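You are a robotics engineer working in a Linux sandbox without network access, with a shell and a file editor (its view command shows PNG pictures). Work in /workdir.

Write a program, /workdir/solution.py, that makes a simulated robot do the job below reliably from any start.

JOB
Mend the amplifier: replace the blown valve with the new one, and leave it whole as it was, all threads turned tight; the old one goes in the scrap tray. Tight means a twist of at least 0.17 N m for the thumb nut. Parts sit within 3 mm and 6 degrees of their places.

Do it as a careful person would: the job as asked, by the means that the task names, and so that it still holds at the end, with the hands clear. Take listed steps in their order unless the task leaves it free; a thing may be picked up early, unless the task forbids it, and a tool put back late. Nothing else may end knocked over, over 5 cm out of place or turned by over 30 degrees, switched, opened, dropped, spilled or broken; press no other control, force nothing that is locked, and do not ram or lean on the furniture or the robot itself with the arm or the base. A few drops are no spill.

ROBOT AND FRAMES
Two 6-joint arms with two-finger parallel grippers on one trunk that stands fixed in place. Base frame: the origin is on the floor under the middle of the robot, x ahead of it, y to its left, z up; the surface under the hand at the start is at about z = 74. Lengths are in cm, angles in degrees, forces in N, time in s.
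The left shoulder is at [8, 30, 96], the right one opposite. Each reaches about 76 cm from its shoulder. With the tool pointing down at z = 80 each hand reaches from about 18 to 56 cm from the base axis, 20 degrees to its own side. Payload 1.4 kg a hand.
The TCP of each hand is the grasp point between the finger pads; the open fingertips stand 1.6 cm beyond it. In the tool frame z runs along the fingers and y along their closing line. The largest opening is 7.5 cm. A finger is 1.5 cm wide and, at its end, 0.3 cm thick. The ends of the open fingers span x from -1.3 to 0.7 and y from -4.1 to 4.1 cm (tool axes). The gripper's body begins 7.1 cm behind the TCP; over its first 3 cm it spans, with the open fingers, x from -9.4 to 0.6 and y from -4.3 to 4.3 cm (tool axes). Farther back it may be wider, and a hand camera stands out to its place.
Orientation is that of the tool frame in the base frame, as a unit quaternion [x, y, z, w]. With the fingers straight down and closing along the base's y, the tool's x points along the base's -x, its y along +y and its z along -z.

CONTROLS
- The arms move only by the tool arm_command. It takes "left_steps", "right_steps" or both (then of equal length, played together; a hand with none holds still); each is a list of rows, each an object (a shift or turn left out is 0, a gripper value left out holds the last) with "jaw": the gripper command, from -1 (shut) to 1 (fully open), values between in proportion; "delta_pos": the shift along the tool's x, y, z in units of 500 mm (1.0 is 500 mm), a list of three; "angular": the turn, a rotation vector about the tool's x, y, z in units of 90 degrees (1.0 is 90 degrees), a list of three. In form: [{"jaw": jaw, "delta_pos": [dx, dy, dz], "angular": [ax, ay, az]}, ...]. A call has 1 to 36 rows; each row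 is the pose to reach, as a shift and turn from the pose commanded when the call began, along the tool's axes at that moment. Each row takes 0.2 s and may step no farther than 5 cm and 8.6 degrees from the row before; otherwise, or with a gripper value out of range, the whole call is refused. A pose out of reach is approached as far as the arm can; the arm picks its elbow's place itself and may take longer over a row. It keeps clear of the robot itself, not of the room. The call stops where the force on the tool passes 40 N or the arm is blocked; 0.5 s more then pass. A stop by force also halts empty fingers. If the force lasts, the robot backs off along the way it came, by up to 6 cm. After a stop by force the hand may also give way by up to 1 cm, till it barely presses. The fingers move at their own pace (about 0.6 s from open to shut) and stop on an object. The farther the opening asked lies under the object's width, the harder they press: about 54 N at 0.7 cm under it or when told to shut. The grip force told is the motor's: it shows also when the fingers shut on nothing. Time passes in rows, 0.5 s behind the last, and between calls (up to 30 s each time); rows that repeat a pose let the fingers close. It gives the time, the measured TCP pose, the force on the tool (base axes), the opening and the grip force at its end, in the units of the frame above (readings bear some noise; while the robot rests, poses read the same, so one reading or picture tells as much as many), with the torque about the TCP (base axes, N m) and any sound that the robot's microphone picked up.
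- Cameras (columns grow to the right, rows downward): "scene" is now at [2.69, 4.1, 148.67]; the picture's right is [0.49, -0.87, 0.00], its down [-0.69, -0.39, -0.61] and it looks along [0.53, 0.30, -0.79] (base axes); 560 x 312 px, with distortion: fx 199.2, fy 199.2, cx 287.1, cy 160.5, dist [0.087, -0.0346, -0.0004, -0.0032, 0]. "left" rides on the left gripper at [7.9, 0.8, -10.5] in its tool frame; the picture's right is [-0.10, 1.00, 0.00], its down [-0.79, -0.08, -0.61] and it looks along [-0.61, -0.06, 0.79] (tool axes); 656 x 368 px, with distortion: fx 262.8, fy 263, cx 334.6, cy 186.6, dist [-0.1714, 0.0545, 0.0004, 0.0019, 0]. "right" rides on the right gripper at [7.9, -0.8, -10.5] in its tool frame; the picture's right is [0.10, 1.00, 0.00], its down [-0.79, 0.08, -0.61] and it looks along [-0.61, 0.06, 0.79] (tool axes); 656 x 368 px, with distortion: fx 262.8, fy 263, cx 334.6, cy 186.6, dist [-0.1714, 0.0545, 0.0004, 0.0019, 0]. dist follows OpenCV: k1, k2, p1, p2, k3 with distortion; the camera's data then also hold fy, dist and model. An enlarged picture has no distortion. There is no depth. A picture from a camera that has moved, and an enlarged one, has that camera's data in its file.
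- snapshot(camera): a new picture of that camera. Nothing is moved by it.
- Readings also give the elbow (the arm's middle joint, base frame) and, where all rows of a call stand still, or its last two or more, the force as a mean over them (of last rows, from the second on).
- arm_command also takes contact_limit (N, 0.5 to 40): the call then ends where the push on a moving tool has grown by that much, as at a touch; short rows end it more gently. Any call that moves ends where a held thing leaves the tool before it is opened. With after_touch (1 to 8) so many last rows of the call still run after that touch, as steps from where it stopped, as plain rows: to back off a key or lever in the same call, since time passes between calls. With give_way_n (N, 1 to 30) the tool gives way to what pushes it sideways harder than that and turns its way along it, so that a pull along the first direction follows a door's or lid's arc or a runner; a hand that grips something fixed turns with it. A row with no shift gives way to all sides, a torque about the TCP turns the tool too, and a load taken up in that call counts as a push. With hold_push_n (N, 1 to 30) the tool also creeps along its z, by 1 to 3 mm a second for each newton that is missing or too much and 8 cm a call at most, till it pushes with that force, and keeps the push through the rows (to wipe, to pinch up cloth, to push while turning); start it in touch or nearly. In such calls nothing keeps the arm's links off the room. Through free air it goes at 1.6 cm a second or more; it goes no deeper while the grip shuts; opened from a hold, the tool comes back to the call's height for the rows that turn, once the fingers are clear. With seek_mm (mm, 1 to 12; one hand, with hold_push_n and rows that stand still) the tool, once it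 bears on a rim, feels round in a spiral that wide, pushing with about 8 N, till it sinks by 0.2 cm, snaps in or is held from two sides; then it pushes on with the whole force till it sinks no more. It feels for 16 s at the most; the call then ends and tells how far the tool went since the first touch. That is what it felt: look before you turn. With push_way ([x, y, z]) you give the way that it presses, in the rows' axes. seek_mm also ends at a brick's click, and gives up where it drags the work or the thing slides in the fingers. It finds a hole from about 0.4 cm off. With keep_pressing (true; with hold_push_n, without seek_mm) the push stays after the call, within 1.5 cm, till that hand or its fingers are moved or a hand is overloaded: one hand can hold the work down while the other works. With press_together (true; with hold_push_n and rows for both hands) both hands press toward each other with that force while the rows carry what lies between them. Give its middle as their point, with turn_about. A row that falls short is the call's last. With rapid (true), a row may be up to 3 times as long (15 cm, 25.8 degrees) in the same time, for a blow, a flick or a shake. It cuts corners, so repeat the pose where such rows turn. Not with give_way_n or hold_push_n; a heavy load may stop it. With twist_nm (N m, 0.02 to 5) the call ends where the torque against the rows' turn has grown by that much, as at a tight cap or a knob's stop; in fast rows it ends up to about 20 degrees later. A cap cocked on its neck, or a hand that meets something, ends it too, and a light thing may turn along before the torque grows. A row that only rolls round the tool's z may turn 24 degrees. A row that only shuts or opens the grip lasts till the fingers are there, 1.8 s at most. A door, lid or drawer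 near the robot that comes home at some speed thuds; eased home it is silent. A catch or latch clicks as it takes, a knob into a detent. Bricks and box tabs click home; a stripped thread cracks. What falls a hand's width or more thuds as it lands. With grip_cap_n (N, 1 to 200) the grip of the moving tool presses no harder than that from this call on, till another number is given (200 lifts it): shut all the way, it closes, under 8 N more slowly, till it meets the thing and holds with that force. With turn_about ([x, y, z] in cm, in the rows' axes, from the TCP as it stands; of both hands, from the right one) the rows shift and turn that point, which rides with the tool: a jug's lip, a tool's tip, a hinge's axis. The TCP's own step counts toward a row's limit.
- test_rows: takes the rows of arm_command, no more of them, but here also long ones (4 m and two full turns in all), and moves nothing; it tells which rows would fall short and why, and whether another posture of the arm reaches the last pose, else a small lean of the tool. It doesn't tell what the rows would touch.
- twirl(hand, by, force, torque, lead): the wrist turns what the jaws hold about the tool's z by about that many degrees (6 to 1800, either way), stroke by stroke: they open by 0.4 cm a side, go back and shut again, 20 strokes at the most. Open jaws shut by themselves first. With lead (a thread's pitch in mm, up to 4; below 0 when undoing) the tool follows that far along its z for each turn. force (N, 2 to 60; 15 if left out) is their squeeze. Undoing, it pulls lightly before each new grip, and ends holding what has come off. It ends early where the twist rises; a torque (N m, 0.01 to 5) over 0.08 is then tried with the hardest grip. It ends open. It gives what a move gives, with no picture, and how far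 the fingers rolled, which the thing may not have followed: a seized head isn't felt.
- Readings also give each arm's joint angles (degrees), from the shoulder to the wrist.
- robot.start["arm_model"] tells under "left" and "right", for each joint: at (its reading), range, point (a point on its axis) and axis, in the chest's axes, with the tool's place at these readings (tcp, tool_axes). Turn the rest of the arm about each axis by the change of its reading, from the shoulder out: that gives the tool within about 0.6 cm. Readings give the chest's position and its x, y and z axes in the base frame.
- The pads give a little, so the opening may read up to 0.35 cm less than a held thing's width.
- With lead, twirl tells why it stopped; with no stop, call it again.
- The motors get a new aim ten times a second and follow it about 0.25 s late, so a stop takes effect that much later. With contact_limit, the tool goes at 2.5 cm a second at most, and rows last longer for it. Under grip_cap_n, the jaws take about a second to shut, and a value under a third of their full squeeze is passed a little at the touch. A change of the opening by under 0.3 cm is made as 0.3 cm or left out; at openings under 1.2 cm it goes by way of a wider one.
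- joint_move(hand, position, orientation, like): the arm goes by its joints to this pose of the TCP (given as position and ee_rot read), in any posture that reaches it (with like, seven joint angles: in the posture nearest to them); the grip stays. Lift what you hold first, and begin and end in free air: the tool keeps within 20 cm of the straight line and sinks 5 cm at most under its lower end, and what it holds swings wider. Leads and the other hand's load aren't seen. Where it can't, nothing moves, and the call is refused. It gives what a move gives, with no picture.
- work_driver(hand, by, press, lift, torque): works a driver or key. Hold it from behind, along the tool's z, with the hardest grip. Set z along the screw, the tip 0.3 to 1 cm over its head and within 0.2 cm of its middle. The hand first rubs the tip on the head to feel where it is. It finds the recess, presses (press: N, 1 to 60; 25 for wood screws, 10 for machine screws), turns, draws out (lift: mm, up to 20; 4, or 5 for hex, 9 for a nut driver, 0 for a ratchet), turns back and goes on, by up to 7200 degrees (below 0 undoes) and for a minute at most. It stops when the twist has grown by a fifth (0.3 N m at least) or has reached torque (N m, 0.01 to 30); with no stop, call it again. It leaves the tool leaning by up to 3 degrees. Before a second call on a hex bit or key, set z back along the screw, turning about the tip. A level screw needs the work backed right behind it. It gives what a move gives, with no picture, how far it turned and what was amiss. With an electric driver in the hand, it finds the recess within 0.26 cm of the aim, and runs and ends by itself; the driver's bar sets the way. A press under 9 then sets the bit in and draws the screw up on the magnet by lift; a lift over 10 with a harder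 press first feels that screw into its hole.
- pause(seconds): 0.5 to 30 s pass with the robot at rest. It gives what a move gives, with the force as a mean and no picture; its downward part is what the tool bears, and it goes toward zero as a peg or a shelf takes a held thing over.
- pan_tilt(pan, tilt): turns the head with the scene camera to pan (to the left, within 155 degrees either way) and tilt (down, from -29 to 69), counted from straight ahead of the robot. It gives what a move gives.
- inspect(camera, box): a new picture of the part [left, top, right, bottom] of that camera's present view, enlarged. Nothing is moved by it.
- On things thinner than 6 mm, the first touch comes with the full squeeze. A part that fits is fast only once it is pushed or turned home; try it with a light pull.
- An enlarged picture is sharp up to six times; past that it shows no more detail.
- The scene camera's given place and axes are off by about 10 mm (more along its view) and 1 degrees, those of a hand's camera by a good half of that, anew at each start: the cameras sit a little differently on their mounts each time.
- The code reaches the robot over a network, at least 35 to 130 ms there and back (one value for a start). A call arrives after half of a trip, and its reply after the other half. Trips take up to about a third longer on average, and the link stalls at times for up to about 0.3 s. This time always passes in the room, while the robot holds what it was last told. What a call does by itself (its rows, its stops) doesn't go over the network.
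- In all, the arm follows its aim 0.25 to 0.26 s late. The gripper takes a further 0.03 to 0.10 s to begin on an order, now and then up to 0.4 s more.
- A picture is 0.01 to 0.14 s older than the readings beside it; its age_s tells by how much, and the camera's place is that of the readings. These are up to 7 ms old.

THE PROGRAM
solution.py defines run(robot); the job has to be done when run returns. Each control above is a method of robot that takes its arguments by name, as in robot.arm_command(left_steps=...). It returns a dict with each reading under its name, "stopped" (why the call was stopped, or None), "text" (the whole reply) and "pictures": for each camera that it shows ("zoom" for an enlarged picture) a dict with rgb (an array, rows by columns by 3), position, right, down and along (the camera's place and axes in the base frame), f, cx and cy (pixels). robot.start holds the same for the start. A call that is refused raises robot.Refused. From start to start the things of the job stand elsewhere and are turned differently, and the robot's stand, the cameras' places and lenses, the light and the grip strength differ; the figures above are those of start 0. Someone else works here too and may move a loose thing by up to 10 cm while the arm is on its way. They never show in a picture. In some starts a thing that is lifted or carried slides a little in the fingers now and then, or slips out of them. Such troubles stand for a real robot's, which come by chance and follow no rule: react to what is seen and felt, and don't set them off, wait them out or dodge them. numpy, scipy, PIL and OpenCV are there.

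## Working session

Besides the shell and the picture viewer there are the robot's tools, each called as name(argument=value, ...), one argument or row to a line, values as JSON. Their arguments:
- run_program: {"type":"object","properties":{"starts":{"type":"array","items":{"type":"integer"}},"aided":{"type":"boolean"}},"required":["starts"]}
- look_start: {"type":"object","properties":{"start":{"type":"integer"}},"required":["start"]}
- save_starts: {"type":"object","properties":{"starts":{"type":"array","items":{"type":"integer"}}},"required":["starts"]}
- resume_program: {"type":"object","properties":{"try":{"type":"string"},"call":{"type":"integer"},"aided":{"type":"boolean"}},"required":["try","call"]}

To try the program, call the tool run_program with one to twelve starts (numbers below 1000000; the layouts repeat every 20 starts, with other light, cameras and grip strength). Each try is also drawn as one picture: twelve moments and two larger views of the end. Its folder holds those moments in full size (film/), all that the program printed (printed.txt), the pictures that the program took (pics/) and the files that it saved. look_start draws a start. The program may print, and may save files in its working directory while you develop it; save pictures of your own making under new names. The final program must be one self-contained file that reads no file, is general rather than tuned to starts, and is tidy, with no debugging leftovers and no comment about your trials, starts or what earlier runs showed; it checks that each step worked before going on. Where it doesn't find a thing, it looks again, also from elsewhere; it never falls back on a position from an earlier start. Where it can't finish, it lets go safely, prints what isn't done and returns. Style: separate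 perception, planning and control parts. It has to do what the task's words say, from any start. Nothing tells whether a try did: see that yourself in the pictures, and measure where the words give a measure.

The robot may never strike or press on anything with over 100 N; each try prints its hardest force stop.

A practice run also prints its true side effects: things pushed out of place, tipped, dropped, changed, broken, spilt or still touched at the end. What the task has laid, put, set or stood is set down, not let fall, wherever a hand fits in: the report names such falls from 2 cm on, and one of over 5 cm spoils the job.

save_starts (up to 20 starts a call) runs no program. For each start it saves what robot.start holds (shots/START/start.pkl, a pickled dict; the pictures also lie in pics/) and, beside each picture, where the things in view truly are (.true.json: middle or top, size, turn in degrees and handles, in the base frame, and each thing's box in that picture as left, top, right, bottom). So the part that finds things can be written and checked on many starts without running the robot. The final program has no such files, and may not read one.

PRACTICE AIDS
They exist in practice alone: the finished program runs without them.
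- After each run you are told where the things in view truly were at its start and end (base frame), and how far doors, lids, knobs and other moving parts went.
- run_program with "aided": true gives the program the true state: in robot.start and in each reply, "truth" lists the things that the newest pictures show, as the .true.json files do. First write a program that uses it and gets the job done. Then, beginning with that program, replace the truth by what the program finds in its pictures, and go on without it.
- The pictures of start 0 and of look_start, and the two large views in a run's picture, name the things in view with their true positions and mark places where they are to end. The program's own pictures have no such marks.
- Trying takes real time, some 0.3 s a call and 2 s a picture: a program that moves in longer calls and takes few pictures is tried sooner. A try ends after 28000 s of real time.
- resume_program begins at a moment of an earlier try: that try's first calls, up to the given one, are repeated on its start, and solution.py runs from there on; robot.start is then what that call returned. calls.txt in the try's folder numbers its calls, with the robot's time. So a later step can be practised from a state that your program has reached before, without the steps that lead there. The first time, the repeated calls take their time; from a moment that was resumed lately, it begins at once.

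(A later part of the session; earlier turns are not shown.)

```bash
cd /workdir/dev && cat p2b_search.py p4_calib.py p6_world.py
```

```text
# =============================================================================
# Perception: finding things on the table by their colours
# =============================================================================

def table_grid(centre, half, cell, height=TABLE):
    steps = np.arange(-round(half / cell), round(half / cell) + 1) * cell
    return np.stack(np.broadcast_arrays(centre[0] + steps[:, None], centre[1] + steps, height), -1)


def shade_and_tint(rgb, table_colour):
    """Brightness and hue of colours, measured against the table's."""
    ratio = np.asarray(rgb, float) / table_colour
    mean = ratio.mean(-1, keepdims=True)
    return np.log(mean[..., 0] + 0.1), (ratio - mean) / (mean + 0.15)


def likeness(shade, tint, name):
    own_shade, own_tint = shade_and_tint(COLOURS[name], COLOURS["table"])
    strength = np.linalg.norm(own_tint)
    spread_shade, spread_tint = 0.2 + 0.25 * strength + 0.06 * abs(own_shade), 0.09 + 0.22 * strength
    square = ((shade - own_shade) / spread_shade) ** 2 + ((tint - own_tint) ** 2).sum(-1) / spread_tint ** 2
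    return np.exp(-0.5 * square)


def table_colour_in(view, points):
    """The commonest grey that the view shows at these base-frame points."""
    pixels, depth = view.project(points)
    rgb = view.colours(pixels[None], 1.5)[0][view.contains(pixels) & (depth > 2)]
    rgb = rgb[(np.abs(warmth(rgb)) < 0.3) & (rgb.mean(1) > 45)]
    if len(rgb) < 20:
        return None
    shade, tint = shade_and_tint(rgb[::len(rgb) // 600 + 1], np.median(rgb, axis=0))
    traits = np.column_stack([shade / 0.12, tint / 0.025])
    near = np.linalg.norm(traits[:, None] - traits, axis=2) < 1
    return rgb[::len(rgb) // 600 + 1][near[near.sum(1).argmax()]].mean(0)


def search(view, table_colour, solids, attitudes, centre, radius, others=(), count=3):
    """The likeliest (score, pose) pairs for a body that rests within `radius` of `centre`."""
    corners = apply(attitudes, corners_of(solids))
    extent, height = np.linalg.norm(corners[..., :2], axis=-1).max(), corners[..., 2].max() / 2
    cell = extent / 13
    half = extent + 1.2 * height + 3 * cell
    places = table_grid(centre, radius, cell)
    pattern = view.project(table_grid(centre, half, cell, TABLE + height))[0]
    ground = table_grid(centre, cell * (len(places) // 2 + len(pattern) // 2), cell, TABLE + height)
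    pixels, depth = view.project(ground)
    hidden = view.cast(pixels.reshape(-1, 2), others)[0].reshape(depth.shape) < depth + 2 * height
    known = view.contains(pixels) & (depth > 2) & ~hidden
    blur = round(max(0.5, 0.35 * cell * view.f / max(np.median(depth), 2)), 1)
    shade, tint = shade_and_tint(view.colours(pixels, blur), table_colour)
    bare = likeness(shade, tint, "table")
    evidence = {solid.colour: known * (likeness(shade, tint, solid.colour) - 0.5 * bare)
                for solid in solids if solid.weight}
    evidence["table"] = known * (bare - 0.5)
    scores = []
    for attitude in attitudes:
        names = view.cast(pattern.reshape(-1, 2), [(shift(*centre[:2], TABLE) @ attitude, solids)])[1]
        names = names.reshape(pattern.shape[:2])
        masks = {name: names == name for name in evidence}
        masks["table"] = ndimage.binary_dilation(names != "table", iterations=3) & masks["table"]
        weights = {name: np.sqrt(mask.sum()) for name, mask in masks.items()}
        scores.append(sum(cv2.matchTemplate(evidence[name].astype(np.float32), mask.astype(np.float32), cv2.TM_CCORR)
                          / max(weights[name], 1) for name, mask in masks.items()) / sum(weights.values()))
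    scores, found = np.array(scores), []
    for _ in range(count):
        best, row, column = np.unravel_index(scores.argmax(), scores.shape)
        found.append((scores[best, row, column], shift(places[row, column]) @ attitudes[best]))
        alike = np.einsum("nij,ij->n", attitudes[:, :3, :3], attitudes[best, :3, :3]) > 2
        scores[alike[:, None, None] & (np.linalg.norm(places - places[row, column], axis=-1) < extent / 2)] = -1
    return found


def scan(view, table_colour, solids, attitudes, others, count):
    """Like `search`, over all of the work area that the view shows."""
    pitch = 0.4 * (view.pose[2, 3] - TABLE)
    centres = table_grid((47, 0), 70, pitch).reshape(-1, 3) + [pitch / 2, pitch / 2, 0]
    pixels, depth = view.project(centres)
    centres = centres[view.contains(pixels, -30) & (depth > 2) & (np.abs(centres[:, :2] - (50, 0)) < (45, 68)).all(1)]
    rough = [hit for centre in centres
             for hit in search(view, table_colour, solids, attitudes, centre, 0.55 * pitch, others, 2)]
    found = []
    for _, guess in sorted(rough, key=lambda hit: -hit[0])[:2 * count]:
        score, pose = search(view, table_colour, solids, attitudes, guess[:3, 3], 4, others, 1)[0]
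        if all((np.array(gap(pose, other)) > (2.5, 40)).any() for _, other in found):
            found.append((score, pose))
    return sorted(found, key=lambda hit: -hit[0])[:count]


class TableMap:
    """Where the table is bare, and how high unknown things on it can be."""

    CELL, HIGHEST = 0.5, 30

    def __init__(self):
        self.points = table_grid((50, 0), 80, self.CELL)[70:270]
        self.bare = np.zeros(self.points.shape[:2], bool)
        self.tops = np.zeros(self.bare.shape)
        self.bound = np.full(self.bare.shape, float(self.HIGHEST))
        self.distances = np.full((*self.bare.shape, self.HIGHEST + 6), 99.0)

    def lookup(self, values, points, outside):
        """The values of the cells under base-frame points."""
        index = np.rint((points[..., :2] - self.points[0, 0, :2]) / self.CELL).astype(int)
        inside = ((index >= 0) & (index < self.bare.shape)).all(-1)
        index = np.where(inside[..., None], index, 0)
        if values.ndim == 3:
            layer = np.clip(np.rint(points[..., 2] - TABLE), 0, values.shape[2] - 1).astype(int)
            return np.where(inside, values[index[..., 0], index[..., 1], layer], outside)
        return np.where(inside, values[index[..., 0], index[..., 1]], outside)

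    def update(self, view, table_colour, things, hands):
        """Take in a view that shows the (pose, solids) pairs of known things and of the hands."""
        pixels, depth = view.project(self.points)
        seen = view.contains(pixels, 2) & (depth > 2) & (np.linalg.norm(self.points - view.pose[:3, 3], axis=-1) < 130)
        known, own = np.zeros_like(seen), np.zeros_like(seen)
        known[seen] = view.cast(pixels[seen], things)[0] < np.inf
        own[seen] = view.cast(pixels[seen], hands)[0] < np.inf
        blur = round(max(0.7, 0.45 * self.CELL * view.f / np.median(depth[seen])), 1)
        shade, tint = shade_and_tint(view.colours(pixels, blur), table_colour)
        traits = np.dstack([shade, 3 * tint])
        rough = np.linalg.norm(ndimage.morphological_gradient(traits, (3, 3, 1)), axis=-1)
        plain = seen & ~known & ~own & (rough < 0.085) & (np.linalg.norm(tint, axis=-1) < 0.07)
        patches, count = ndimage.label(ndimage.binary_opening(plain, np.ones((3, 3))))
        halo, bare = ndimage.binary_dilation(known, iterations=8), np.zeros_like(seen)
        for patch in (patches == label for label in np.unique(patches[halo | self.bare]) if label):
            if patch.sum() > 60 and np.linalg.norm(np.median(tint[patch], axis=0)) < 0.03:
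                bare |= patch
        bare = ndimage.binary_dilation(bare, np.ones((3, 3)))
        explained = bare | ndimage.binary_dilation(known, iterations=5) | ndimage.binary_dilation(own, iterations=6)
        standing = ndimage.binary_opening(seen & ~explained, np.ones((3, 3)))
        self.bare |= bare
        eye = view.pose[:3, 3]
        for height in np.arange(0, min(self.HIGHEST, 0.7 * (eye[2] - TABLE))):
            behind = eye + (self.points + height * UP - eye) * (eye[2] - TABLE) / (eye[2] - TABLE - height)
            self.bound[self.lookup(bare, behind, False) & (self.bound > height)] = height
            standing &= ~self.lookup(explained, behind, False)
            self.tops[standing & (self.tops <= height)] = height + 1
        extent = np.zeros(self.bare.shape, np.uint8)
        if self.bare.any():
            cv2.fillConvexPoly(extent, cv2.convexHull(np.argwhere(self.bare)[:, ::-1].astype(np.int32)), 1)
        self.heights = np.minimum(self.bound, self.tops) * ndimage.binary_erosion(extent, iterations=4)
        empty = self.heights[..., None] <= np.arange(self.distances.shape[2])
        if not empty.all():
            self.distances = ndimage.distance_transform_edt(empty, (self.CELL, self.CELL, 1))

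    def distance(self, points):
        """How far base-frame points are from unknown things."""
        return self.lookup(self.distances, points, 99.0)


# =============================================================================
# Perception: what the readings get wrong, learned from pictures of the amplifier
# =============================================================================

class Calibration:
    """A Kalman filter over the arms' and the head camera's errors and the amplifier's place.

    Each arm has fixed joint offsets, joint slack that changes as it moves, and a small
    shift of its base. The hand cameras' mounts are measured against the fingers.
    """

    OFFSET = {"left": slice(0, 6), "right": slice(15, 21)}
    SLACK = {"left": slice(6, 12), "right": slice(21, 27)}
    BASE = {"left": slice(12, 15), "right": slice(27, 30)}
    HEAD, AMPLIFIER, SIZE = slice(30, 36), slice(36, 40), 40
    SLACK_SIGMA = np.radians([0.12, 0.15, 0.15, 0.25, 0.25, 0.25])

    def __init__(self):
        sigma = np.zeros(self.SIZE)
        for hand in HANDS:
            sigma[self.OFFSET[hand]] = np.radians([1.0, 1.3, 1.3, 2.2, 2.2, 2.2])
            sigma[self.SLACK[hand]] = self.SLACK_SIGMA
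            sigma[self.BASE[hand]] = 0.35
        sigma[self.HEAD] = np.r_[0.6, 0.6, 1.2, np.radians([0.7] * 3)]
        self.state, self.covariance = np.zeros(self.SIZE), np.diag(sigma ** 2)
        self.mount = dict(CAMERA_MOUNT)
        self.amplifier = None

    @property
    def pose(self):
        """The frame that the amplifier's parts ride with."""
        return self.amplifier

    def place_amplifier(self, pose, distance=2.0, angle=4.0):
        self.amplifier = level(pose, TABLE)
        self.covariance[self.AMPLIFIER, :] = self.covariance[:, self.AMPLIFIER] = 0
        self.loosen_amplifier(distance, angle, 0.15)

    def loosen_amplifier(self, distance, angle, height=0.0):
        sigma = np.array([distance, distance, height, np.radians(angle)])
        self.covariance[self.AMPLIFIER, self.AMPLIFIER] += np.diag(sigma ** 2)

    def arm_moved(self, hand, travel):
        """The slack is forgotten as the joints turn by `travel` degrees."""
        slack, kept = self.SLACK[hand], np.exp(-0.1 - np.abs(travel) / 15)
        self.state[slack] *= kept
        self.covariance[slack, :] *= kept[:, None]
        self.covariance[:, slack] *= kept
        self.covariance[slack, slack] += np.diag((1 - kept ** 2) * self.SLACK_SIGMA ** 2)

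    def joint_errors(self, hand):
        return np.degrees(self.state[self.OFFSET[hand]] + self.state[self.SLACK[hand]])

    def true_tool(self, hand, read, joints):
        true = arm_frames(hand, joints + self.joint_errors(hand))[-1]
        return shift(self.state[self.BASE[hand]]) @ true @ inverse(arm_frames(hand, joints)[-1]) @ read

    def joints_for(self, hand, tool):
        """What the joints read when the tool truly stands at this pose."""
        return solve_arm(hand, shift(-self.state[self.BASE[hand]]) @ tool)[0] - self.joint_errors(hand)

    def margin(self, hand, tool):
        """Degrees to the nearest joint limit; a nearly stretched arm counts as near a limit."""
        joints, stretch = solve_arm(hand, shift(-self.state[self.BASE[hand]]) @ tool)
        return np.min([limit_margin(joints), limit_margin(joints - self.joint_errors(hand)), 8 * stretch], axis=0)

    def true_camera(self, camera, reported, joints):
        if camera == "scene":
            return reported @ from_twist(self.state[self.HEAD])
        return self.true_tool(camera, reported @ inverse(CAMERA_MOUNT[camera]), joints) @ self.mount[camera]

    def camera_jacobian(self, view):
        jacobian = np.zeros((6, self.SIZE))
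        if view.camera == "scene":
            jacobian[:, self.HEAD] = adjoint(view.pose)
        else:
            twists = joint_twists(view.camera, view.joints + self.joint_errors(view.camera))
            jacobian[:, self.OFFSET[view.camera]] = jacobian[:, self.SLACK[view.camera]] = twists
            jacobian[:3, self.BASE[view.camera]] = np.eye(3)
        return jacobian

    def amplifier_jacobian(self, view):
        """How the amplifier seems to move, for this view, with each error."""
        jacobian = -self.camera_jacobian(view)
        jacobian[:, self.AMPLIFIER] = adjoint(self.amplifier)[:, [0, 1, 2, 5]]
        return jacobian

    def camera_doubt(self, view):
        jacobian = self.camera_jacobian(view)
        return jacobian @ self.covariance @ jacobian.T + spread(view.pose, 0.02, 0.1)

    def amplifier_doubt(self, view):
        jacobian = self.amplifier_jacobian(view)
        return jacobian @ self.covariance @ jacobian.T + spread(view.pose, 0.02, 0.1)

    def surprise(self, view, fit):
        """The amplifier's seen displacement, its noise, and their ratio."""
        seen = adjoint(self.amplifier) @ to_twist(inverse(self.amplifier) @ fit.pose)
        noise = fit.covariance + spread(fit.pose @ shift(0, 0, 10), 0.015, 0.1)
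        return seen, noise, np.sqrt(seen @ np.linalg.solve(self.amplifier_doubt(view) + noise, seen))

    def learn(self, view, fit):
        seen, noise, _ = self.surprise(view, fit)
        jacobian = self.amplifier_jacobian(view)
        gain = self.covariance @ jacobian.T @ np.linalg.inv(jacobian @ self.covariance @ jacobian.T + noise)
        self.state += gain @ seen
        keep = np.eye(self.SIZE) - gain @ jacobian
        self.covariance = keep @ self.covariance @ keep.T + gain @ noise @ gain.T
        *moved, turned = self.state[self.AMPLIFIER]
        self.amplifier = self.amplifier @ shift(moved) @ turn_z(np.degrees(turned))
        self.state[self.AMPLIFIER] = 0


# =============================================================================
# Perception: the things of the job and where they are
# =============================================================================

PINCH = np.array([-0.1, 0.0, 0.9])


def standing(period):
    """The ways to stand for a thing that looks the same after turning by `period`."""
    return turn_z(np.arange(0, period, 15.0))


def lying(middle, height, tilt):
    """The ways to lie for a round thing, with its middle over the origin."""
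    return standing(360) @ shift(0, 0, height) @ turn_y(tilt) @ shift(0, 0, -middle)


class Thing:
    """A thing of the job. It stands at `offset` from its carrier, or else in the base frame.

    `seat` is its place on the amplifier, `grasp` the number of its latest grasp, and `bias`
    the error, in the tool's frame, of its fit when it is in a hand.
    """

    def __init__(self, name, solids, attitudes, seat=None, bulk=None):
        self.name, self.solids, self.attitudes, self.seat = name, solids, attitudes, seat
        self.bulk, self.balls = bulk or solids, cover(solids)
        self.known, self.carrier, self.offset = False, None, None
        self.grasp, self.bias = None, np.eye(4)

    @property
    def pose(self):
        return self.offset if self.carrier is None else self.carrier.pose @ self.offset

    def middle(self, pose=None):
        return apply(self.pose if pose is None else pose, bounding_ball(self.solids)[0])

    def put(self, pose, carrier=None):
        self.known, self.carrier = True, carrier
        self.offset = pose if carrier is None else inverse(carrier.pose) @ pose

    def lose(self):
        self.put(self.pose)
        self.known = False


class World:
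    """What is believed about the table, and how pictures correct it."""

    def __init__(self, calibration, arms):
        self.calibration, self.arms, self.table = calibration, arms, TableMap()
        valve_seat, valve_attitudes = shift(0, 0, DECK + 0.1), lying(4, 1.5, 92)
        self.chassis = Thing("amplifier", CHASSIS, standing(360))
        self.nuts = [Thing("thumb nut", NUT, standing(1), shift(x, 0, DECK + CAGE_HEIGHT)) for x in (-STUD_X, STUD_X)]
        self.cage = Thing("guard cage", CAGE, standing(180), shift(0, 0, DECK), CAGE_BULK)
        self.bar = Thing("keeper bar", BAR, standing(180), shift(0, 0, DECK + SHIELD_HEIGHT))
        self.shield = Thing("valve shield", SHIELD, standing(1), shift(0, 0, DECK))
        self.old_valve = Thing("blown valve", valve_solids("brown"), valve_attitudes, valve_seat)
        self.new_valve = Thing("new valve", valve_solids("black"), valve_attitudes, valve_seat)
        self.tray = Thing("scrap tray", TRAY, standing(180))
        self.stand = Thing("valve stand", STAND, standing(180))
        self.covers = [*self.nuts, self.cage, self.bar, self.shield]
        self.things = [self.chassis, *self.covers, self.old_valve, self.new_valve, self.tray, self.stand]
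        self.chassis.carrier, self.chassis.offset = calibration, np.eye(4)
        for part in (*self.covers, self.old_valve):
            part.carrier, part.offset = self.chassis, part.seat

    def load(self, arm):
        return next((thing for thing in self.things if thing.carrier is arm), None)

    def fitted(self, part):
        return part.carrier is self.chassis

    def present(self):
        return [thing for thing in self.things if (self.chassis if self.fitted(thing) else thing).known]

    def shape(self, thing):
        """A thing's solids with those of the parts fitted to it."""
        return thing.solids + [solid.shifted(part.offset[:3, 3])
                               for part in self.things if part.carrier is thing for solid in part.solids]

    def arm_body(self, arm):
        return np.eye(4), [Balls(*arm_balls(arm.hand, arm.true_joints, arm.opening))]

    def own_bodies(self, view):
        """The robot as a view shows it."""
        return [(np.eye(4), TRUNK)] + [(arm.pose, finger_solids(arm.opening)) if hand == view.camera
                                       else self.arm_body(arm) for hand, arm in self.arms.items()]

    def surroundings(self, view, thing):
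        return self.own_bodies(view) + [(other.pose, other.solids) for other in self.present()
                                        if other is not thing and other.carrier is not thing]

    def table_colour(self, view):
        points = self.table.points[self.table.bare] if self.table.bare.any() else table_grid((50, 0), 26, 1)
        colour = table_colour_in(view, points.reshape(-1, 3)[:30000])
        return np.array(COLOURS["table"], float) if colour is None else colour

    def map_table(self, view):
        colour, self.table = self.table_colour(view), TableMap()
        resting = [(thing.pose, thing.solids) for thing in self.present()]
        self.table.update(view, colour, resting, self.own_bodies(view))

    def fit_fingers(self, view, before=None):
        """Fit the fingers in their own camera's view, going on from an earlier fit."""
        view.pose = CAMERA_MOUNT[view.camera]
        pose, doubt = np.eye(4), spread(view.pose, (0.4, 0.4, 0.7), 0.4)
        if before:
            pose, doubt = before.pose, 2 * before.covariance + 0.003 * doubt
        return fit_body([view], pose, finger_solids(self.arms[view.camera].opening), doubt, spacing=4)

    def observe_amplifier(self, view):
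        """Learn from a picture of the amplifier. Returns the fit if it is good enough."""
        calibration = self.calibration
        calibration.loosen_amplifier(0.02, 0.05)
        doubt = 2 * calibration.amplifier_doubt(view) + spread(view.pose, 0.1, 0.3)
        fit = fit_body([view], calibration.amplifier, self.shape(self.chassis), doubt,
                       self.surroundings(view, self.chassis))
        if fit.support < 0.6 or fit.amount < 40 or calibration.surprise(view, fit)[2] > 7:
            return None
        calibration.learn(view, fit)
        view.pose = calibration.true_camera(view.camera, view.reported, view.joints)
        return fit

    def fit_resting(self, view, thing, guess, distance, angle):
        """Fit a thing that may have slid and turned on the table by about so much."""
        freedom = spread(shift(thing.middle(guess)), (distance, distance, 0.05), (0.3, 0.3, angle))
        return fit_body([view], guess, self.shape(thing), self.calibration.camera_doubt(view) + freedom,
                        self.surroundings(view, thing), spacing=5)

    def fit_gripped(self, view, thing, distance, angle):
        """Fit a thing that may have slid and swung between the fingers by about so much."""
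        tool = self.arms[view.camera].pose
        freedom = spread(tool @ shift(PINCH), (distance, 0.04, distance), (0.4, angle, 0.4))
        bias = tool @ thing.bias @ inverse(tool)
        fit = fit_body([view], bias @ thing.pose, thing.solids, freedom, self.surroundings(view, thing), spacing=5)
        fit.pose = inverse(bias) @ fit.pose
        return fit

    def fit_seated(self, view, part):
        """Fit a part that should be sitting on its seat."""
        pose = self.chassis.pose @ part.seat
        freedom = spread(shift(part.middle(pose)), (0.12, 0.12, 0.5), (1.5, 1.5, 1.5))
        return fit_body([view], pose, part.solids, freedom, self.surroundings(view, part), spacing=5)

    def tray_is_filled(self, view):
        """Whether something covers a part of the tray's floor."""
        x, y = combinations(np.linspace(-5.5, 5.5, 34), np.linspace(-4, 4, 25))
        pixels, depth = view.project(apply(self.tray.pose, np.column_stack([x, y, 0 * x + TRAY_FLOOR])))
        seen = view.contains(pixels) & (view.cast(pixels, self.own_bodies(view))[0] > depth)
        return (warmth(view.colours(pixels[None])[0][seen]) > -0.08).sum() > 20

    def guesses(self, view, thing):
        """Where in a view a lost thing may be, the likeliest first."""
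        found = scan(view, self.table_colour(view), self.shape(thing), thing.attitudes,
                     self.surroundings(view, thing), 4)
        if thing is not self.chassis and thing.offset is not None:
            found.sort(key=lambda hit: 0.003 * np.linalg.norm(thing.middle(hit[1]) - thing.middle()) - hit[0])
        return [pose for score, pose in found if score > 0.12]

    def recognise(self, view, thing, near, radius):
        """The fit of a thing that a view shows within `radius` of a point, if it does."""
        score, guess = search(view, self.table_colour(view), self.shape(thing), thing.attitudes, near, radius,
                              self.surroundings(view, thing), 1)[0]
        fit = self.fit_resting(view, thing, guess, 0.8, 8) if score > 0.17 else None
        return fit if fit and fit.support > 0.6 else None
```

```bash
cd /workdir/dev && cat p7_plan.py
```

```text
# =============================================================================
# Planning: grasps
# =============================================================================

def pinch_at(height, heading, tilt):
    """Tool poses that pinch a thing's z axis at a height."""
    return tool_pose(np.multiply.outer(height, UP), heading, tilt) @ shift(-PINCH)


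def fingertips_at(height, heading, tilt):
    """Tool poses that pinch a thing's z axis with the fingertips reaching down to a height."""
    tools = pinch_at(0.0, heading, tilt)
    tips = apply(tools, [(0.72, 0, 1.37), (-0.48, 0, 1.55)])
    return raised(tools, height - tips[..., 2].min(-1))


def valve_grasps():
    rings = ((5.5, np.arange(15, 106, 15)), (4.1, np.arange(45, 106, 15)), (2.1, np.arange(30, 166, 15)))
    return np.concatenate([pinch_at(height, 0, np.r_[tilts, -tilts]) for height, tilts in rings])


@dataclass
class Handling:
    """How a part is gripped and put on the amplifier."""

    grasps: np.ndarray  # tool poses in the part's frame
    width: float        # between the fingers
    force: float        # of the grip
    lift: float         # rise that frees it from the amplifier
    catches: tuple      # heights over its seat at which it may catch on the way down
    capture: float      # how far off it may be and still go on
    spins: bool = False  # its turn about its own axis does not matter
    snaps: bool = False  # it needs a firm push

    @property
    def opening(self):
        return self.width + 1.35


VALVE_HANDLING = Handling(valve_grasps(), 3.0, 25, 7.5, (1.35,), 0.25, spins=True, snaps=True)
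HANDLING = {
    "thumb nut": Handling(fingertips_at(0.35, 0, np.arange(10, 36, 5)), 2.4, 30, 4.0, (1.3,), 0.12, spins=True),
    "guard cage": Handling(pinch_at(11.9, *combinations((-90, 90), np.arange(-30, 41, 10))),
                           4.8, 200, 13.5, (9.6, 1.6), 0.2),
    "keeper bar": Handling(fingertips_at(0.18, *combinations((0, 180), np.arange(-20, 36, 5))),
                           1.75, 35, 5.0, (3.1, 1.8), 0.13),
    "valve shield": Handling(pinch_at(7.3, *combinations(np.arange(0, 360, 15), (10, 20, 30))),
                             4.05, 30, 13.0, (2.9, 1.45), 0.25, snaps=True),
    "blown valve": VALVE_HANDLING,
    "new valve": VALVE_HANDLING,
}
HOVER = 4.5


@dataclass
class Place:
    """The poses that a thing may have somewhere, and the rise that takes it clear of there."""

    poses: np.ndarray
    lift: float = HOVER
    costs: np.ndarray = 0.0
    steepest: float = 180.0


@dataclass
class Hold:
    """A hand with one of a thing's grasps."""

    hand: str
    grasp: int


@dataclass
class Transfer:
    """The holds that take a thing from one pose to another, and what that costs."""

    holds: list
    start: np.ndarray
    end: np.ndarray
    cost: float


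def other_hand(hand):
    return HANDS[1 - HANDS.index(hand)]


def strain(margin):
    """The cost of working near the joints' limits."""
    return np.where(margin > 3, 0.012 * np.maximum(25 - margin, 0) ** 2, np.inf)


def crowding(room):
    """The cost of working near other things."""
    return np.where(room > 0.2, 8 * np.maximum(1.2 - room, 0) ** 2, np.inf)


def hand_balls(opening):
    return np.vstack([finger_balls(opening), LINK_BALLS[6]])


# =============================================================================
# Planning: room and routes
# =============================================================================

class Space:
    """What one arm has to keep clear of."""

    def __init__(self, world, hand, without=(), extra=()):
        self.hand, self.table, self.calibration = hand, world.table, world.calibration
        self.bodies = [(np.eye(4), TRUNK), *extra] + [
            (thing.pose, thing.bulk) for thing in world.present()
            if thing not in without and thing.carrier is not world.arms[hand]]

    def distance(self, points):
        """How far points are from things other than the table."""
        flat = points.reshape(-1, 3)
        distance = self.table.distance(flat) + 0.3
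        for pose, solids in self.bodies:
            local, corners = apply(inverse(pose), flat), corners_of(solids)
            near = np.flatnonzero(((local > corners.min(0) - 11) & (local < corners.max(0) + 11)).all(1))
            for solid in solids if len(near) else ():
                distance[near] = np.minimum(distance[near], solid.distance(local[near]))
        return distance.reshape(points.shape[:-1])

    def room_at(self, joints, opening, load=np.zeros((0, 4))):
        """The arm's least clearance in each posture. Fingertips may come nearer than the rest."""
        centres, radii = arm_balls(self.hand, joints, opening, load)
        distance = np.minimum(self.distance(centres), centres[..., 2] - TABLE)
        return (distance - radii + 0.35 * (radii < 0.45)).min(-1)

    def room(self, tools, opening, load=np.zeros((0, 4))):
        return self.room_at(solve_arm(self.hand, tools)[0], opening, load)

    def margin(self, tools, lift):
        return np.min([self.calibration.margin(self.hand, raised(tools, rise)) for rise in (0, lift)], axis=0)

    def vias(self, ends):
        """Poses to go by: above and behind both ends, and high in front of the shoulder."""
        base = arm_base(self.hand)
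        outward = (ends[:, :3, 3] - base) * [1, 1, 0]
        near = [shift(rise * UP - pull * unit(outward)) @ ends
                for pull, rise in zip(*combinations((0, 7, 15), (0, 5, 11, 19))) if pull or rise]
        bearings, reach, rise, tilt = combinations(np.linspace(*bearing(outward), 3), (30, 42), (8, 18), (25, 60))
        high = shift(base) @ turn_z(bearings) @ tool_pose(np.column_stack([reach, 0 * reach, rise]), 0, tilt)
        vias = np.concatenate([*near, ends @ shift(0, 0, -7), high])
        return vias[self.calibration.margin(self.hand, vias) > 2]

    def route(self, start, goal, opening, load, wanted):
        """Tool poses from start to goal, closer together where there is less room, or None."""
        ends = np.array([start, goal])
        joints = solve_arm(self.hand, np.concatenate([ends, self.vias(ends)]))[0]
        weighted = joints * (0.7, 0.7, 0.6, 0.4, 0.3, 0.2)
        end_room, legs = self.room_at(joints[:2], opening, load), {}

        def leg(a, b):
            count = int(np.linalg.norm(weighted[a] - weighted[b])) + 2
            postures = np.linspace(joints[a], joints[b], count)
            tools, room = arm_frames(self.hand, postures)[-1], self.room_at(postures, opening, load)
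            needed = (end_room - 0.25 + 0.12 * cdist(tools[:, :3, 3], ends[:, :3, 3])).min(1)
            return (tools, room) if (room >= np.minimum(wanted, needed)).all() else None

        lengths = cdist(weighted, weighted) + 4
        for _ in range(400):
            previous = dijkstra(lengths, indices=0, return_predecessors=True)[1]
            if previous[1] < 0:
                break
            nodes = [1]
            while nodes[0]:
                nodes.insert(0, previous[nodes[0]])
            for pair in zip(nodes, nodes[1:]):
                legs[pair] = legs.get(pair) or leg(*pair)
                if legs[pair] is None:
                    lengths[pair] = lengths[pair[::-1]] = np.inf
                    break
            else:
                return [tool for pair in zip(nodes, nodes[1:]) for tool in paced(*legs[pair])]
        return None


def paced(tools, room):
    """Every so many of a path's poses, so that each makes one row."""
    chosen, last = [], tools[0]
    for tool, following, space in zip(tools[1:], tools[2:], room[1:]):
        distance, angle = gap(last, following)
        if distance > np.clip(space, 1.5, 4.6) or angle > 7.8:
            chosen.append(tool)
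            last = tool
    return chosen + [tools[-1]]


# =============================================================================
# Planning: passing a valve from hand to hand
# =============================================================================

class HandOvers:
    """Which grasps of a valve can follow each other, and where."""

    SPINS, BACK, COST = np.arange(0, 360, 30), 6.0, 14.0

    def __init__(self, calibration, handling):
        self.calibration, self.handling = calibration, handling
        x, y, z, heading, slope = combinations((33, 41), (-12, 0, 12), (100, 109), self.SPINS, np.arange(15, 180, 30))
        middles = shift(x, y, z) @ turn_z(heading) @ turn_y(slope) @ shift(0, 0, -4)
        self.poses = middles[:, None] @ turn_z(self.SPINS)
        grasps = handling.grasps
        self.strain = {hand: np.array([self.strain_of(hand, self.poses @ grasp) for grasp in grasps]) for hand in HANDS}
        self.crowding = np.full((len(grasps), len(grasps), len(self.SPINS)), np.inf)
        heights = apply(grasps, PINCH)[:, 2]
        for a, b in np.argwhere(heights[:, None] > heights + 1.9):
            self.crowding[a, b] = crowding(self.room_between(grasps[a], turn_z(self.SPINS) @ grasps[b]) - 0.25)
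            self.crowding[b, a] = np.roll(self.crowding[a, b, ::-1], 1)

    def strain_of(self, hand, tools):
        margins = [self.calibration.margin(hand, tools @ shift(0, 0, -back)) for back in (0, self.BACK)]
        return strain(np.minimum(*margins) - 3)

    def room_between(self, first, seconds):
        """The least gap between two hands at the valve, also while either backs away."""
        rows = hand_balls(self.handling.opening - 0.5)
        rooms = []
        for back_a, back_b in ((0, 0), (2.5, 0), (0, 2.5)):
            a = apply(first @ shift(0, 0, -back_a), rows[:, :3])
            b = apply(seconds @ shift(0, 0, -back_b), rows[:, :3])
            gaps = cdist(b.reshape(-1, 3), a).reshape(len(b), len(a), len(a)) - rows[:, 3] - rows[:, 3:]
            rooms.append(gaps.min((1, 2)))
        return np.min(rooms, axis=0)

    def table(self):
        """The cost of passing between each grasp of the left hand and each of the right."""
        costs = np.full(self.crowding.shape, np.inf)
        for a, b, k in np.argwhere(np.isfinite(self.crowding)):
            both = self.strain["left"][a] + np.roll(self.strain["right"][b], -k, axis=1)
            costs[a, b, k] = np.partition(both.ravel(), 8)[8] + self.crowding[a, b, k] + self.COST
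        return costs.min(2)

    def choices(self, giver, taker, in_hand):
        """The giver's poses and the taker's turns about the valve, the best first."""
        costs = self.strain_of(giver.hand, self.poses @ inverse(in_hand))[..., None] + np.stack(
            [np.roll(self.strain[taker.hand][taker.grasp], -k, axis=1) + self.crowding[giver.grasp, taker.grasp, k]
             for k in range(len(self.SPINS))], -1)
        costs += 0.1 * (self.poses[..., 2, 3, None] - 100)
        for index in np.argsort(costs, axis=None)[:min(300, np.isfinite(costs).sum())]:
            middle, spin, k = np.unravel_index(index, costs.shape)
            yield self.poses[middle, spin], turn_z(self.SPINS[k])


# =============================================================================
# Planning: the moves of the job
# =============================================================================

class Planner:
    def __init__(self, world):
        self.world, self.calibration = world, world.calibration
        self.spots = {}

    @cached_property
    def hand_overs(self):
        return HandOvers(self.calibration, VALVE_HANDLING)

    @cached_property
    def passing(self):
        """Cheapest costs and predecessors between all holds of a valve, the left hand's first."""
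        table = self.hand_overs.table()
        none = np.full(table.shape, np.inf)
        return dijkstra(np.block([[none, table], [table.T, none]]), return_predecessors=True)

    @staticmethod
    def rest_pose(hand):
        return shift(arm_base(hand)) @ turn_z(55 * SIDE[hand]) @ tool_pose((30, 0, 6), 0, 20)

    def space_and_load(self, arm):
        """What an arm has to keep clear of right now, and balls for what it carries."""
        space = Space(self.world, arm.hand, extra=[self.world.arm_body(self.world.arms[other_hand(arm.hand)])])
        thing = self.world.load(arm)
        if thing is None:
            return space, np.zeros((0, 4))
        return space, np.column_stack([apply(thing.offset, thing.balls[:, :3]), thing.balls[:, 3]])

    def route(self, arm, goal, opening, wanted):
        if self.calibration.margin(arm.hand, goal) < 0.5:
            return None
        space, load = self.space_and_load(arm)
        return space.route(arm.pose, goal, opening, load, wanted) or space.route(arm.pose, goal, opening, load, wanted / 2)

    def way_out(self, arm):
        """The nearest pose with some room, straight above or behind the hand."""
        space, load = self.space_and_load(arm)
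        rises = np.arange(0, 15.0, 2)
        tools = np.concatenate([raised(arm.pose, rises), arm.pose @ shift(0, 0, -rises[:5])])
        room = space.room(tools, arm.opening, load)
        worth = np.minimum(room, 2.5) - 0.04 * np.r_[rises, 2 * rises[:5]]
        return tools[np.argmax(np.where(self.calibration.margin(arm.hand, tools) > 0.5, worth, -np.inf))]

    def pressing(self, part):
        """The hold, and the part's pose for it, that suit a firm push best."""
        place, grasps = self.whereabouts(part), HANDLING[part.name].grasps
        place.lift = HOVER + 1
        costs, poses = np.hstack([self.options(Space(self.world, hand, [part]), part, grasps, place) for hand in HANDS])
        best = costs.argmin()
        if not np.isfinite(costs[best]):
            return None
        return Hold(HANDS[best // len(grasps)], best % len(grasps)), place.poses[int(poses[best])]

    def viewpoints(self, hand, target, distances, room, count):
        """Tool poses, as unlike each other as may be, whose camera looks down at a point."""
        heading, tilt, distance = combinations(np.arange(0, 360, 15), np.arange(-10, 46, 7), distances)
        attitudes = tool_pose((0, 0, 0), heading, tilt)
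        cameras = attitudes @ CAMERA_MOUNT[hand]
        tools = shift(target - cameras[:, :3, 3] - distance[:, None] * cameras[:, :3, 2]) @ attitudes
        costs = strain(self.calibration.margin(hand, tools) - 4) + 0.25 * distance + 6 * cameras[:, 2, 2]
        usable = np.isfinite(costs)
        usable[usable] = Space(self.world, hand).room(tools[usable], 7.5) > room
        tools, costs, chosen = tools[usable], costs[usable], []
        joints, novelty = solve_arm(hand, tools)[0], np.full(len(tools), 90.0)
        for _ in range(min(count, len(tools))):
            chosen.append(np.argmin(costs - 0.08 * novelty))
            novelty = np.minimum(novelty, np.linalg.norm(joints - joints[chosen[-1]], axis=1))
        return tools[chosen]

    def seat(self, part, steepest=41.0):
        handling = HANDLING[part.name]
        spins = turn_z(np.arange(0, 360, 10) if handling.spins else np.zeros(1))
        return Place(self.world.chassis.pose @ part.seat @ spins, handling.lift, steepest=steepest)

    def socket(self):
        """The new valve's seat, for any hand that can put it in."""
        return self.seat(self.world.new_valve, 76.0)

    def whereabouts(self, thing):
        """The `Hold` that a thing is in, or the place from which it can be taken."""
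        if thing.carrier in self.world.arms.values():
            return Hold(thing.carrier.hand, thing.grasp)
        handling = HANDLING[thing.name]
        poses = thing.pose @ turn_z(np.arange(0, 360, 5) if handling.spins else np.zeros(1))
        return Place(poses, handling.lift, steepest=41.0) if self.world.fitted(thing) else Place(poses)

    def in_tray(self):
        """A valve on the tray's floor, lying or with one end raised a little."""
        x, heading, slope, spin = combinations((-1.5, 0, 1.5), np.arange(0, 360, 20), (62, 76, 90, 104),
                                               np.arange(0, 360, 20))
        poses = shift(x, 0, 0) @ turn_z(heading) @ turn_y(slope) @ shift(0, 0, -4) @ turn_z(spin)
        corners = apply(poses, corners_of(self.world.old_valve.solids))
        room = ((6.1, 4.6) - np.abs(corners[..., :2])).min((1, 2))
        poses = self.world.tray.pose @ raised(poses, TRAY_FLOOR - corners[..., 2].min(1))
        costs = crowding(room - 0.5) + np.abs(slope - 90) / 6
        return Place(poses[np.isfinite(costs)], costs=costs[np.isfinite(costs)])

    def options(self, space, thing, grasps, place):
        """For each grasp, the cost and the index of the pose that suits it best at a place."""
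        tools, opening = place.poses @ grasps[:, None], HANDLING[thing.name].opening
        tilt, slant = angle_between(tools[..., :3, 2], -UP), np.abs(tools[..., 2, 1])
        costs = place.costs + 12 * slant ** 2 + np.abs(tilt - 12) / (8 if place.steepest < 180 else 30)
        bulky = LINK_BALLS[6][:, :3]
        possible = (tilt < place.steepest) & (
            (tools[..., 2, :3] @ bulky.T + tools[..., 2, 3:] - LINK_BALLS[6][:, 3]).min(-1) > TABLE + 0.2)
        costs[possible] += strain(space.margin(tools[possible], place.lift))
        costs[~possible] = np.inf
        order = np.argsort(costs + np.random.default_rng(0).exponential(1.0, costs.shape), axis=1)
        checked = np.zeros(costs.shape, bool)
        np.put_along_axis(checked, order[:, :max(40, 400 // len(grasps))], True, axis=1)
        checked &= np.isfinite(costs)
        if checked.any():
            rooms = [space.room(raised(tools[checked], rise), opening) for rise in (0, 1.5, place.lift)]
            costs[checked] += crowding(np.min(rooms, axis=0))
        costs[~checked] = np.inf
        return costs.min(1), costs.argmin(1)

    def transfer(self, thing, goal, without=(), liked=None):
        """The best way to take a thing from where it is to a place, or None."""
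        source = self.whereabouts(thing)
        grasps, held = HANDLING[thing.name].grasps.copy(), isinstance(source, Hold)
        holds = [Hold(hand, grasp) for hand in HANDS for grasp in range(len(grasps))]
        spaces = [Space(self.world, hand, (thing, *without)) for hand in HANDS]
        if held:
            grasps[source.grasp] = inverse(thing.offset)
            first = np.where([hold == source for hold in holds], 0, np.inf)
        else:
            first, starts = np.hstack([self.options(space, thing, grasps, source) for space in spaces])
            first -= [6 * (hold == liked) for hold in holds]
        last, ends = np.hstack([self.options(space, thing, grasps, goal) for space in spaces])
        between, previous = np.where(np.eye(len(holds)), 0, np.inf), None
        if HANDLING[thing.name] is VALVE_HANDLING and (first + last).min() > first.min() + last.min() + HandOvers.COST:
            between, previous = self.passing
        totals = first[:, None] + between + last
        a, b = np.unravel_index(totals.argmin(), totals.shape)
        if not np.isfinite(totals[a, b]):
            return None
        chain = [b]
        while chain[0] != a:
            chain.insert(0, previous[a, chain[0]])
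        start = thing.pose if held else source.poses[int(starts[a])]
        return Transfer([holds[i] for i in chain], start, goal.poses[int(ends[b])], totals[a, b])

    def hand_over(self, thing, giver, taker):
        """The valve's pose for the giver, and the same turned for the taker's grasp."""
        grasp, opening = VALVE_HANDLING.grasps[taker.grasp], VALVE_HANDLING.opening
        giver_space, taker_space = (Space(self.world, hold.hand, [thing]) for hold in (giver, taker))
        for pose, spin in self.hand_overs.choices(giver, taker, thing.offset):
            giving, taking = (tool @ shift(0, 0, np.array([0, -HandOvers.BACK]))
                              for tool in (pose @ inverse(thing.offset), pose @ spin @ grasp))
            if min(giver_space.room(giving, opening).min(), taker_space.room(taking, opening).min()) < 3:
                continue
            (a, radii), (b, _) = (arm_balls(hold.hand, solve_arm(hold.hand, tools[0])[0], opening - 0.5)
                                  for hold, tools in ((giver, giving), (taker, taking)))
            if (cdist(a, b) - radii - radii[:, None] - 1.5 * (np.maximum(radii, radii[:, None]) > 3.5)).min() > 0.2:
                return pose, spin
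        return None

    def strokes(self, nut, hold=None):
        """The hold and the widest sweep of turns (low, high) in which a nut can be worked."""
        handling, spins, best = HANDLING[nut.name], np.arange(0, 720, 5), None
        poses = self.world.chassis.pose @ nut.seat @ turn_z(spins[:72])
        for option in [hold] if hold else [Hold(hand, i) for hand in HANDS for i in range(len(handling.grasps))]:
            space, tools = Space(self.world, option.hand, [nut]), poses @ handling.grasps[option.grasp]
            usable = space.margin(tools, 1.0) > 4
            usable[usable] = space.room(tools[usable], handling.opening) > 0.2
            runs, count = ndimage.label(np.tile(usable, 2))
            for sweep in (spins[runs == label] for label in range(1, count + 1)):
                tools = self.world.chassis.pose @ nut.seat @ turn_z(sweep.mean()) @ handling.grasps[option.grasp]
                worth = min(np.ptp(sweep), 220) - 2 * angle_between(tools[:3, 2], -UP)
                if np.ptp(sweep) >= 50 and space.margin(tools, HOVER) > 3 and (best is None or worth > best[0]):
                    best = worth, option, sweep[0], sweep[-1]
        return best and best[1:]

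    def fetching_arm(self):
        """Balls where an arm will be when it picks up the new valve."""
        world, valve = self.world, self.world.new_valve
        plan = valve.known and valve.carrier is None and self.transfer(valve, self.socket(), [*world.covers, world.old_valve])
        if not plan:
            return None
        hand, tool = plan.holds[0].hand, plan.start @ VALVE_HANDLING.grasps[plan.holds[0].grasp]
        return Balls(*arm_balls(hand, solve_arm(hand, tool)[0], 7.5))

    def hold_for(self, part):
        """The hold in which a cover comes off the amplifier."""
        world = self.world
        if not world.fitted(part):
            return Hold(part.carrier.hand, part.grasp)
        if part in world.nuts:
            return (self.strokes(part) or [None])[0]
        outer, grasps = world.covers[:world.covers.index(part) + 1], HANDLING[part.name].grasps
        costs = np.array([self.options(Space(world, hand, outer), part, grasps, self.seat(part))[0] for hand in HANDS])
        side, grasp = np.unravel_index(costs.argmin(), costs.shape)
        return Hold(HANDS[side], grasp)

    def allot_spots(self):
        """Choose a spot on the bare table for each cover that is not lying there yet."""
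        world, table, centre = self.world, self.world.table, self.world.chassis.pose[:3, 3]
        free = ndimage.distance_transform_edt(table.bare, table.CELL)
        points = table.points[::2, ::2][(free > 2)[::2, ::2]]
        points = points[np.linalg.norm(points - centre, axis=1) < 42]
        lattice = (shift(points)[:, None] @ turn_z(np.arange(0, 360, 15))).reshape(-1, 4, 4)
        fetching_arm, taken, self.spots = self.fetching_arm(), [], {}
        for part in (world.cage, world.shield, world.bar, *world.nuts):
            hold = None if part.carrier is None else self.hold_for(part)
            if hold is None:
                continue
            space, grasp = Space(world, hold.hand, [part], taken), HANDLING[part.name].grasps[hold.grasp]
            footprint = part.balls[part.balls[:, 2] == part.balls[0, 2]]
            room = table.lookup(free, apply(lattice, footprint[:, :3]), 0).min(1) - footprint[0, 3]
            poses, room = lattice[room > 0.6], room[room > 0.6]
            costs = strain(space.margin(poses @ grasp, HOVER) - 3)
            poses, room, costs = (values[np.isfinite(costs)] for values in (poses, room, costs))
            centres = apply(poses, footprint[:, :3])
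            room = np.minimum(room, space.distance(centres).min(1) - footprint[0, 3])
            costs += 0.6 * np.maximum(4.5 - room, 0) ** 2 + 0.12 * np.linalg.norm(poses[:, :3, 3] - centre, axis=1)
            costs += np.abs(solve_arm(hold.hand, poses @ grasp)[0][:, 5]) / 90
            if fetching_arm:
                tops = (centres + UP * np.ptp(part.balls[:, 2])).reshape(-1, 3)
                costs += 5 * np.clip(7 - fetching_arm.distance(tops).reshape(centres.shape[:2]).min(1), 0, 5)
            place = Place(poses[room > 0.6], costs=costs[room > 0.6])
            if len(place.poses):
                cost, index = self.options(space, part, grasp[None], place)
                if np.isfinite(cost[0]):
                    self.spots[part] = place.poses[index[0]]
                    taken.append((self.spots[part], part.bulk))

    def spot(self, part):
        spins = turn_z(np.arange(0, 360, 15) if HANDLING[part.name].spins else np.zeros(1))
        return Place(raised(self.spots[part], 0.4) @ spins) if part in self.spots else None


class HoleSearch:
    """Where a hole may be, given the tries that have missed it."""

    def __init__(self, centre, capture):
        offsets = np.column_stack(combinations(*[np.linspace(-4, 4, 25) * capture] * 2))
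        square = (offsets ** 2).sum(1) / capture ** 2
        self.points, self.capture = centre + offsets, capture
        self.belief = np.exp(-square / 1.5) + 0.05 * np.exp(-square / 10)

    def reached_from(self, points):
        return np.exp(-(cdist(points, self.points) / self.capture) ** 4)

    def best(self):
        return self.points[np.argmax(self.reached_from(self.points) @ self.belief)]

    def missed(self, point):
        self.belief *= 1 - 0.85 * self.reached_from([point])[0]
```

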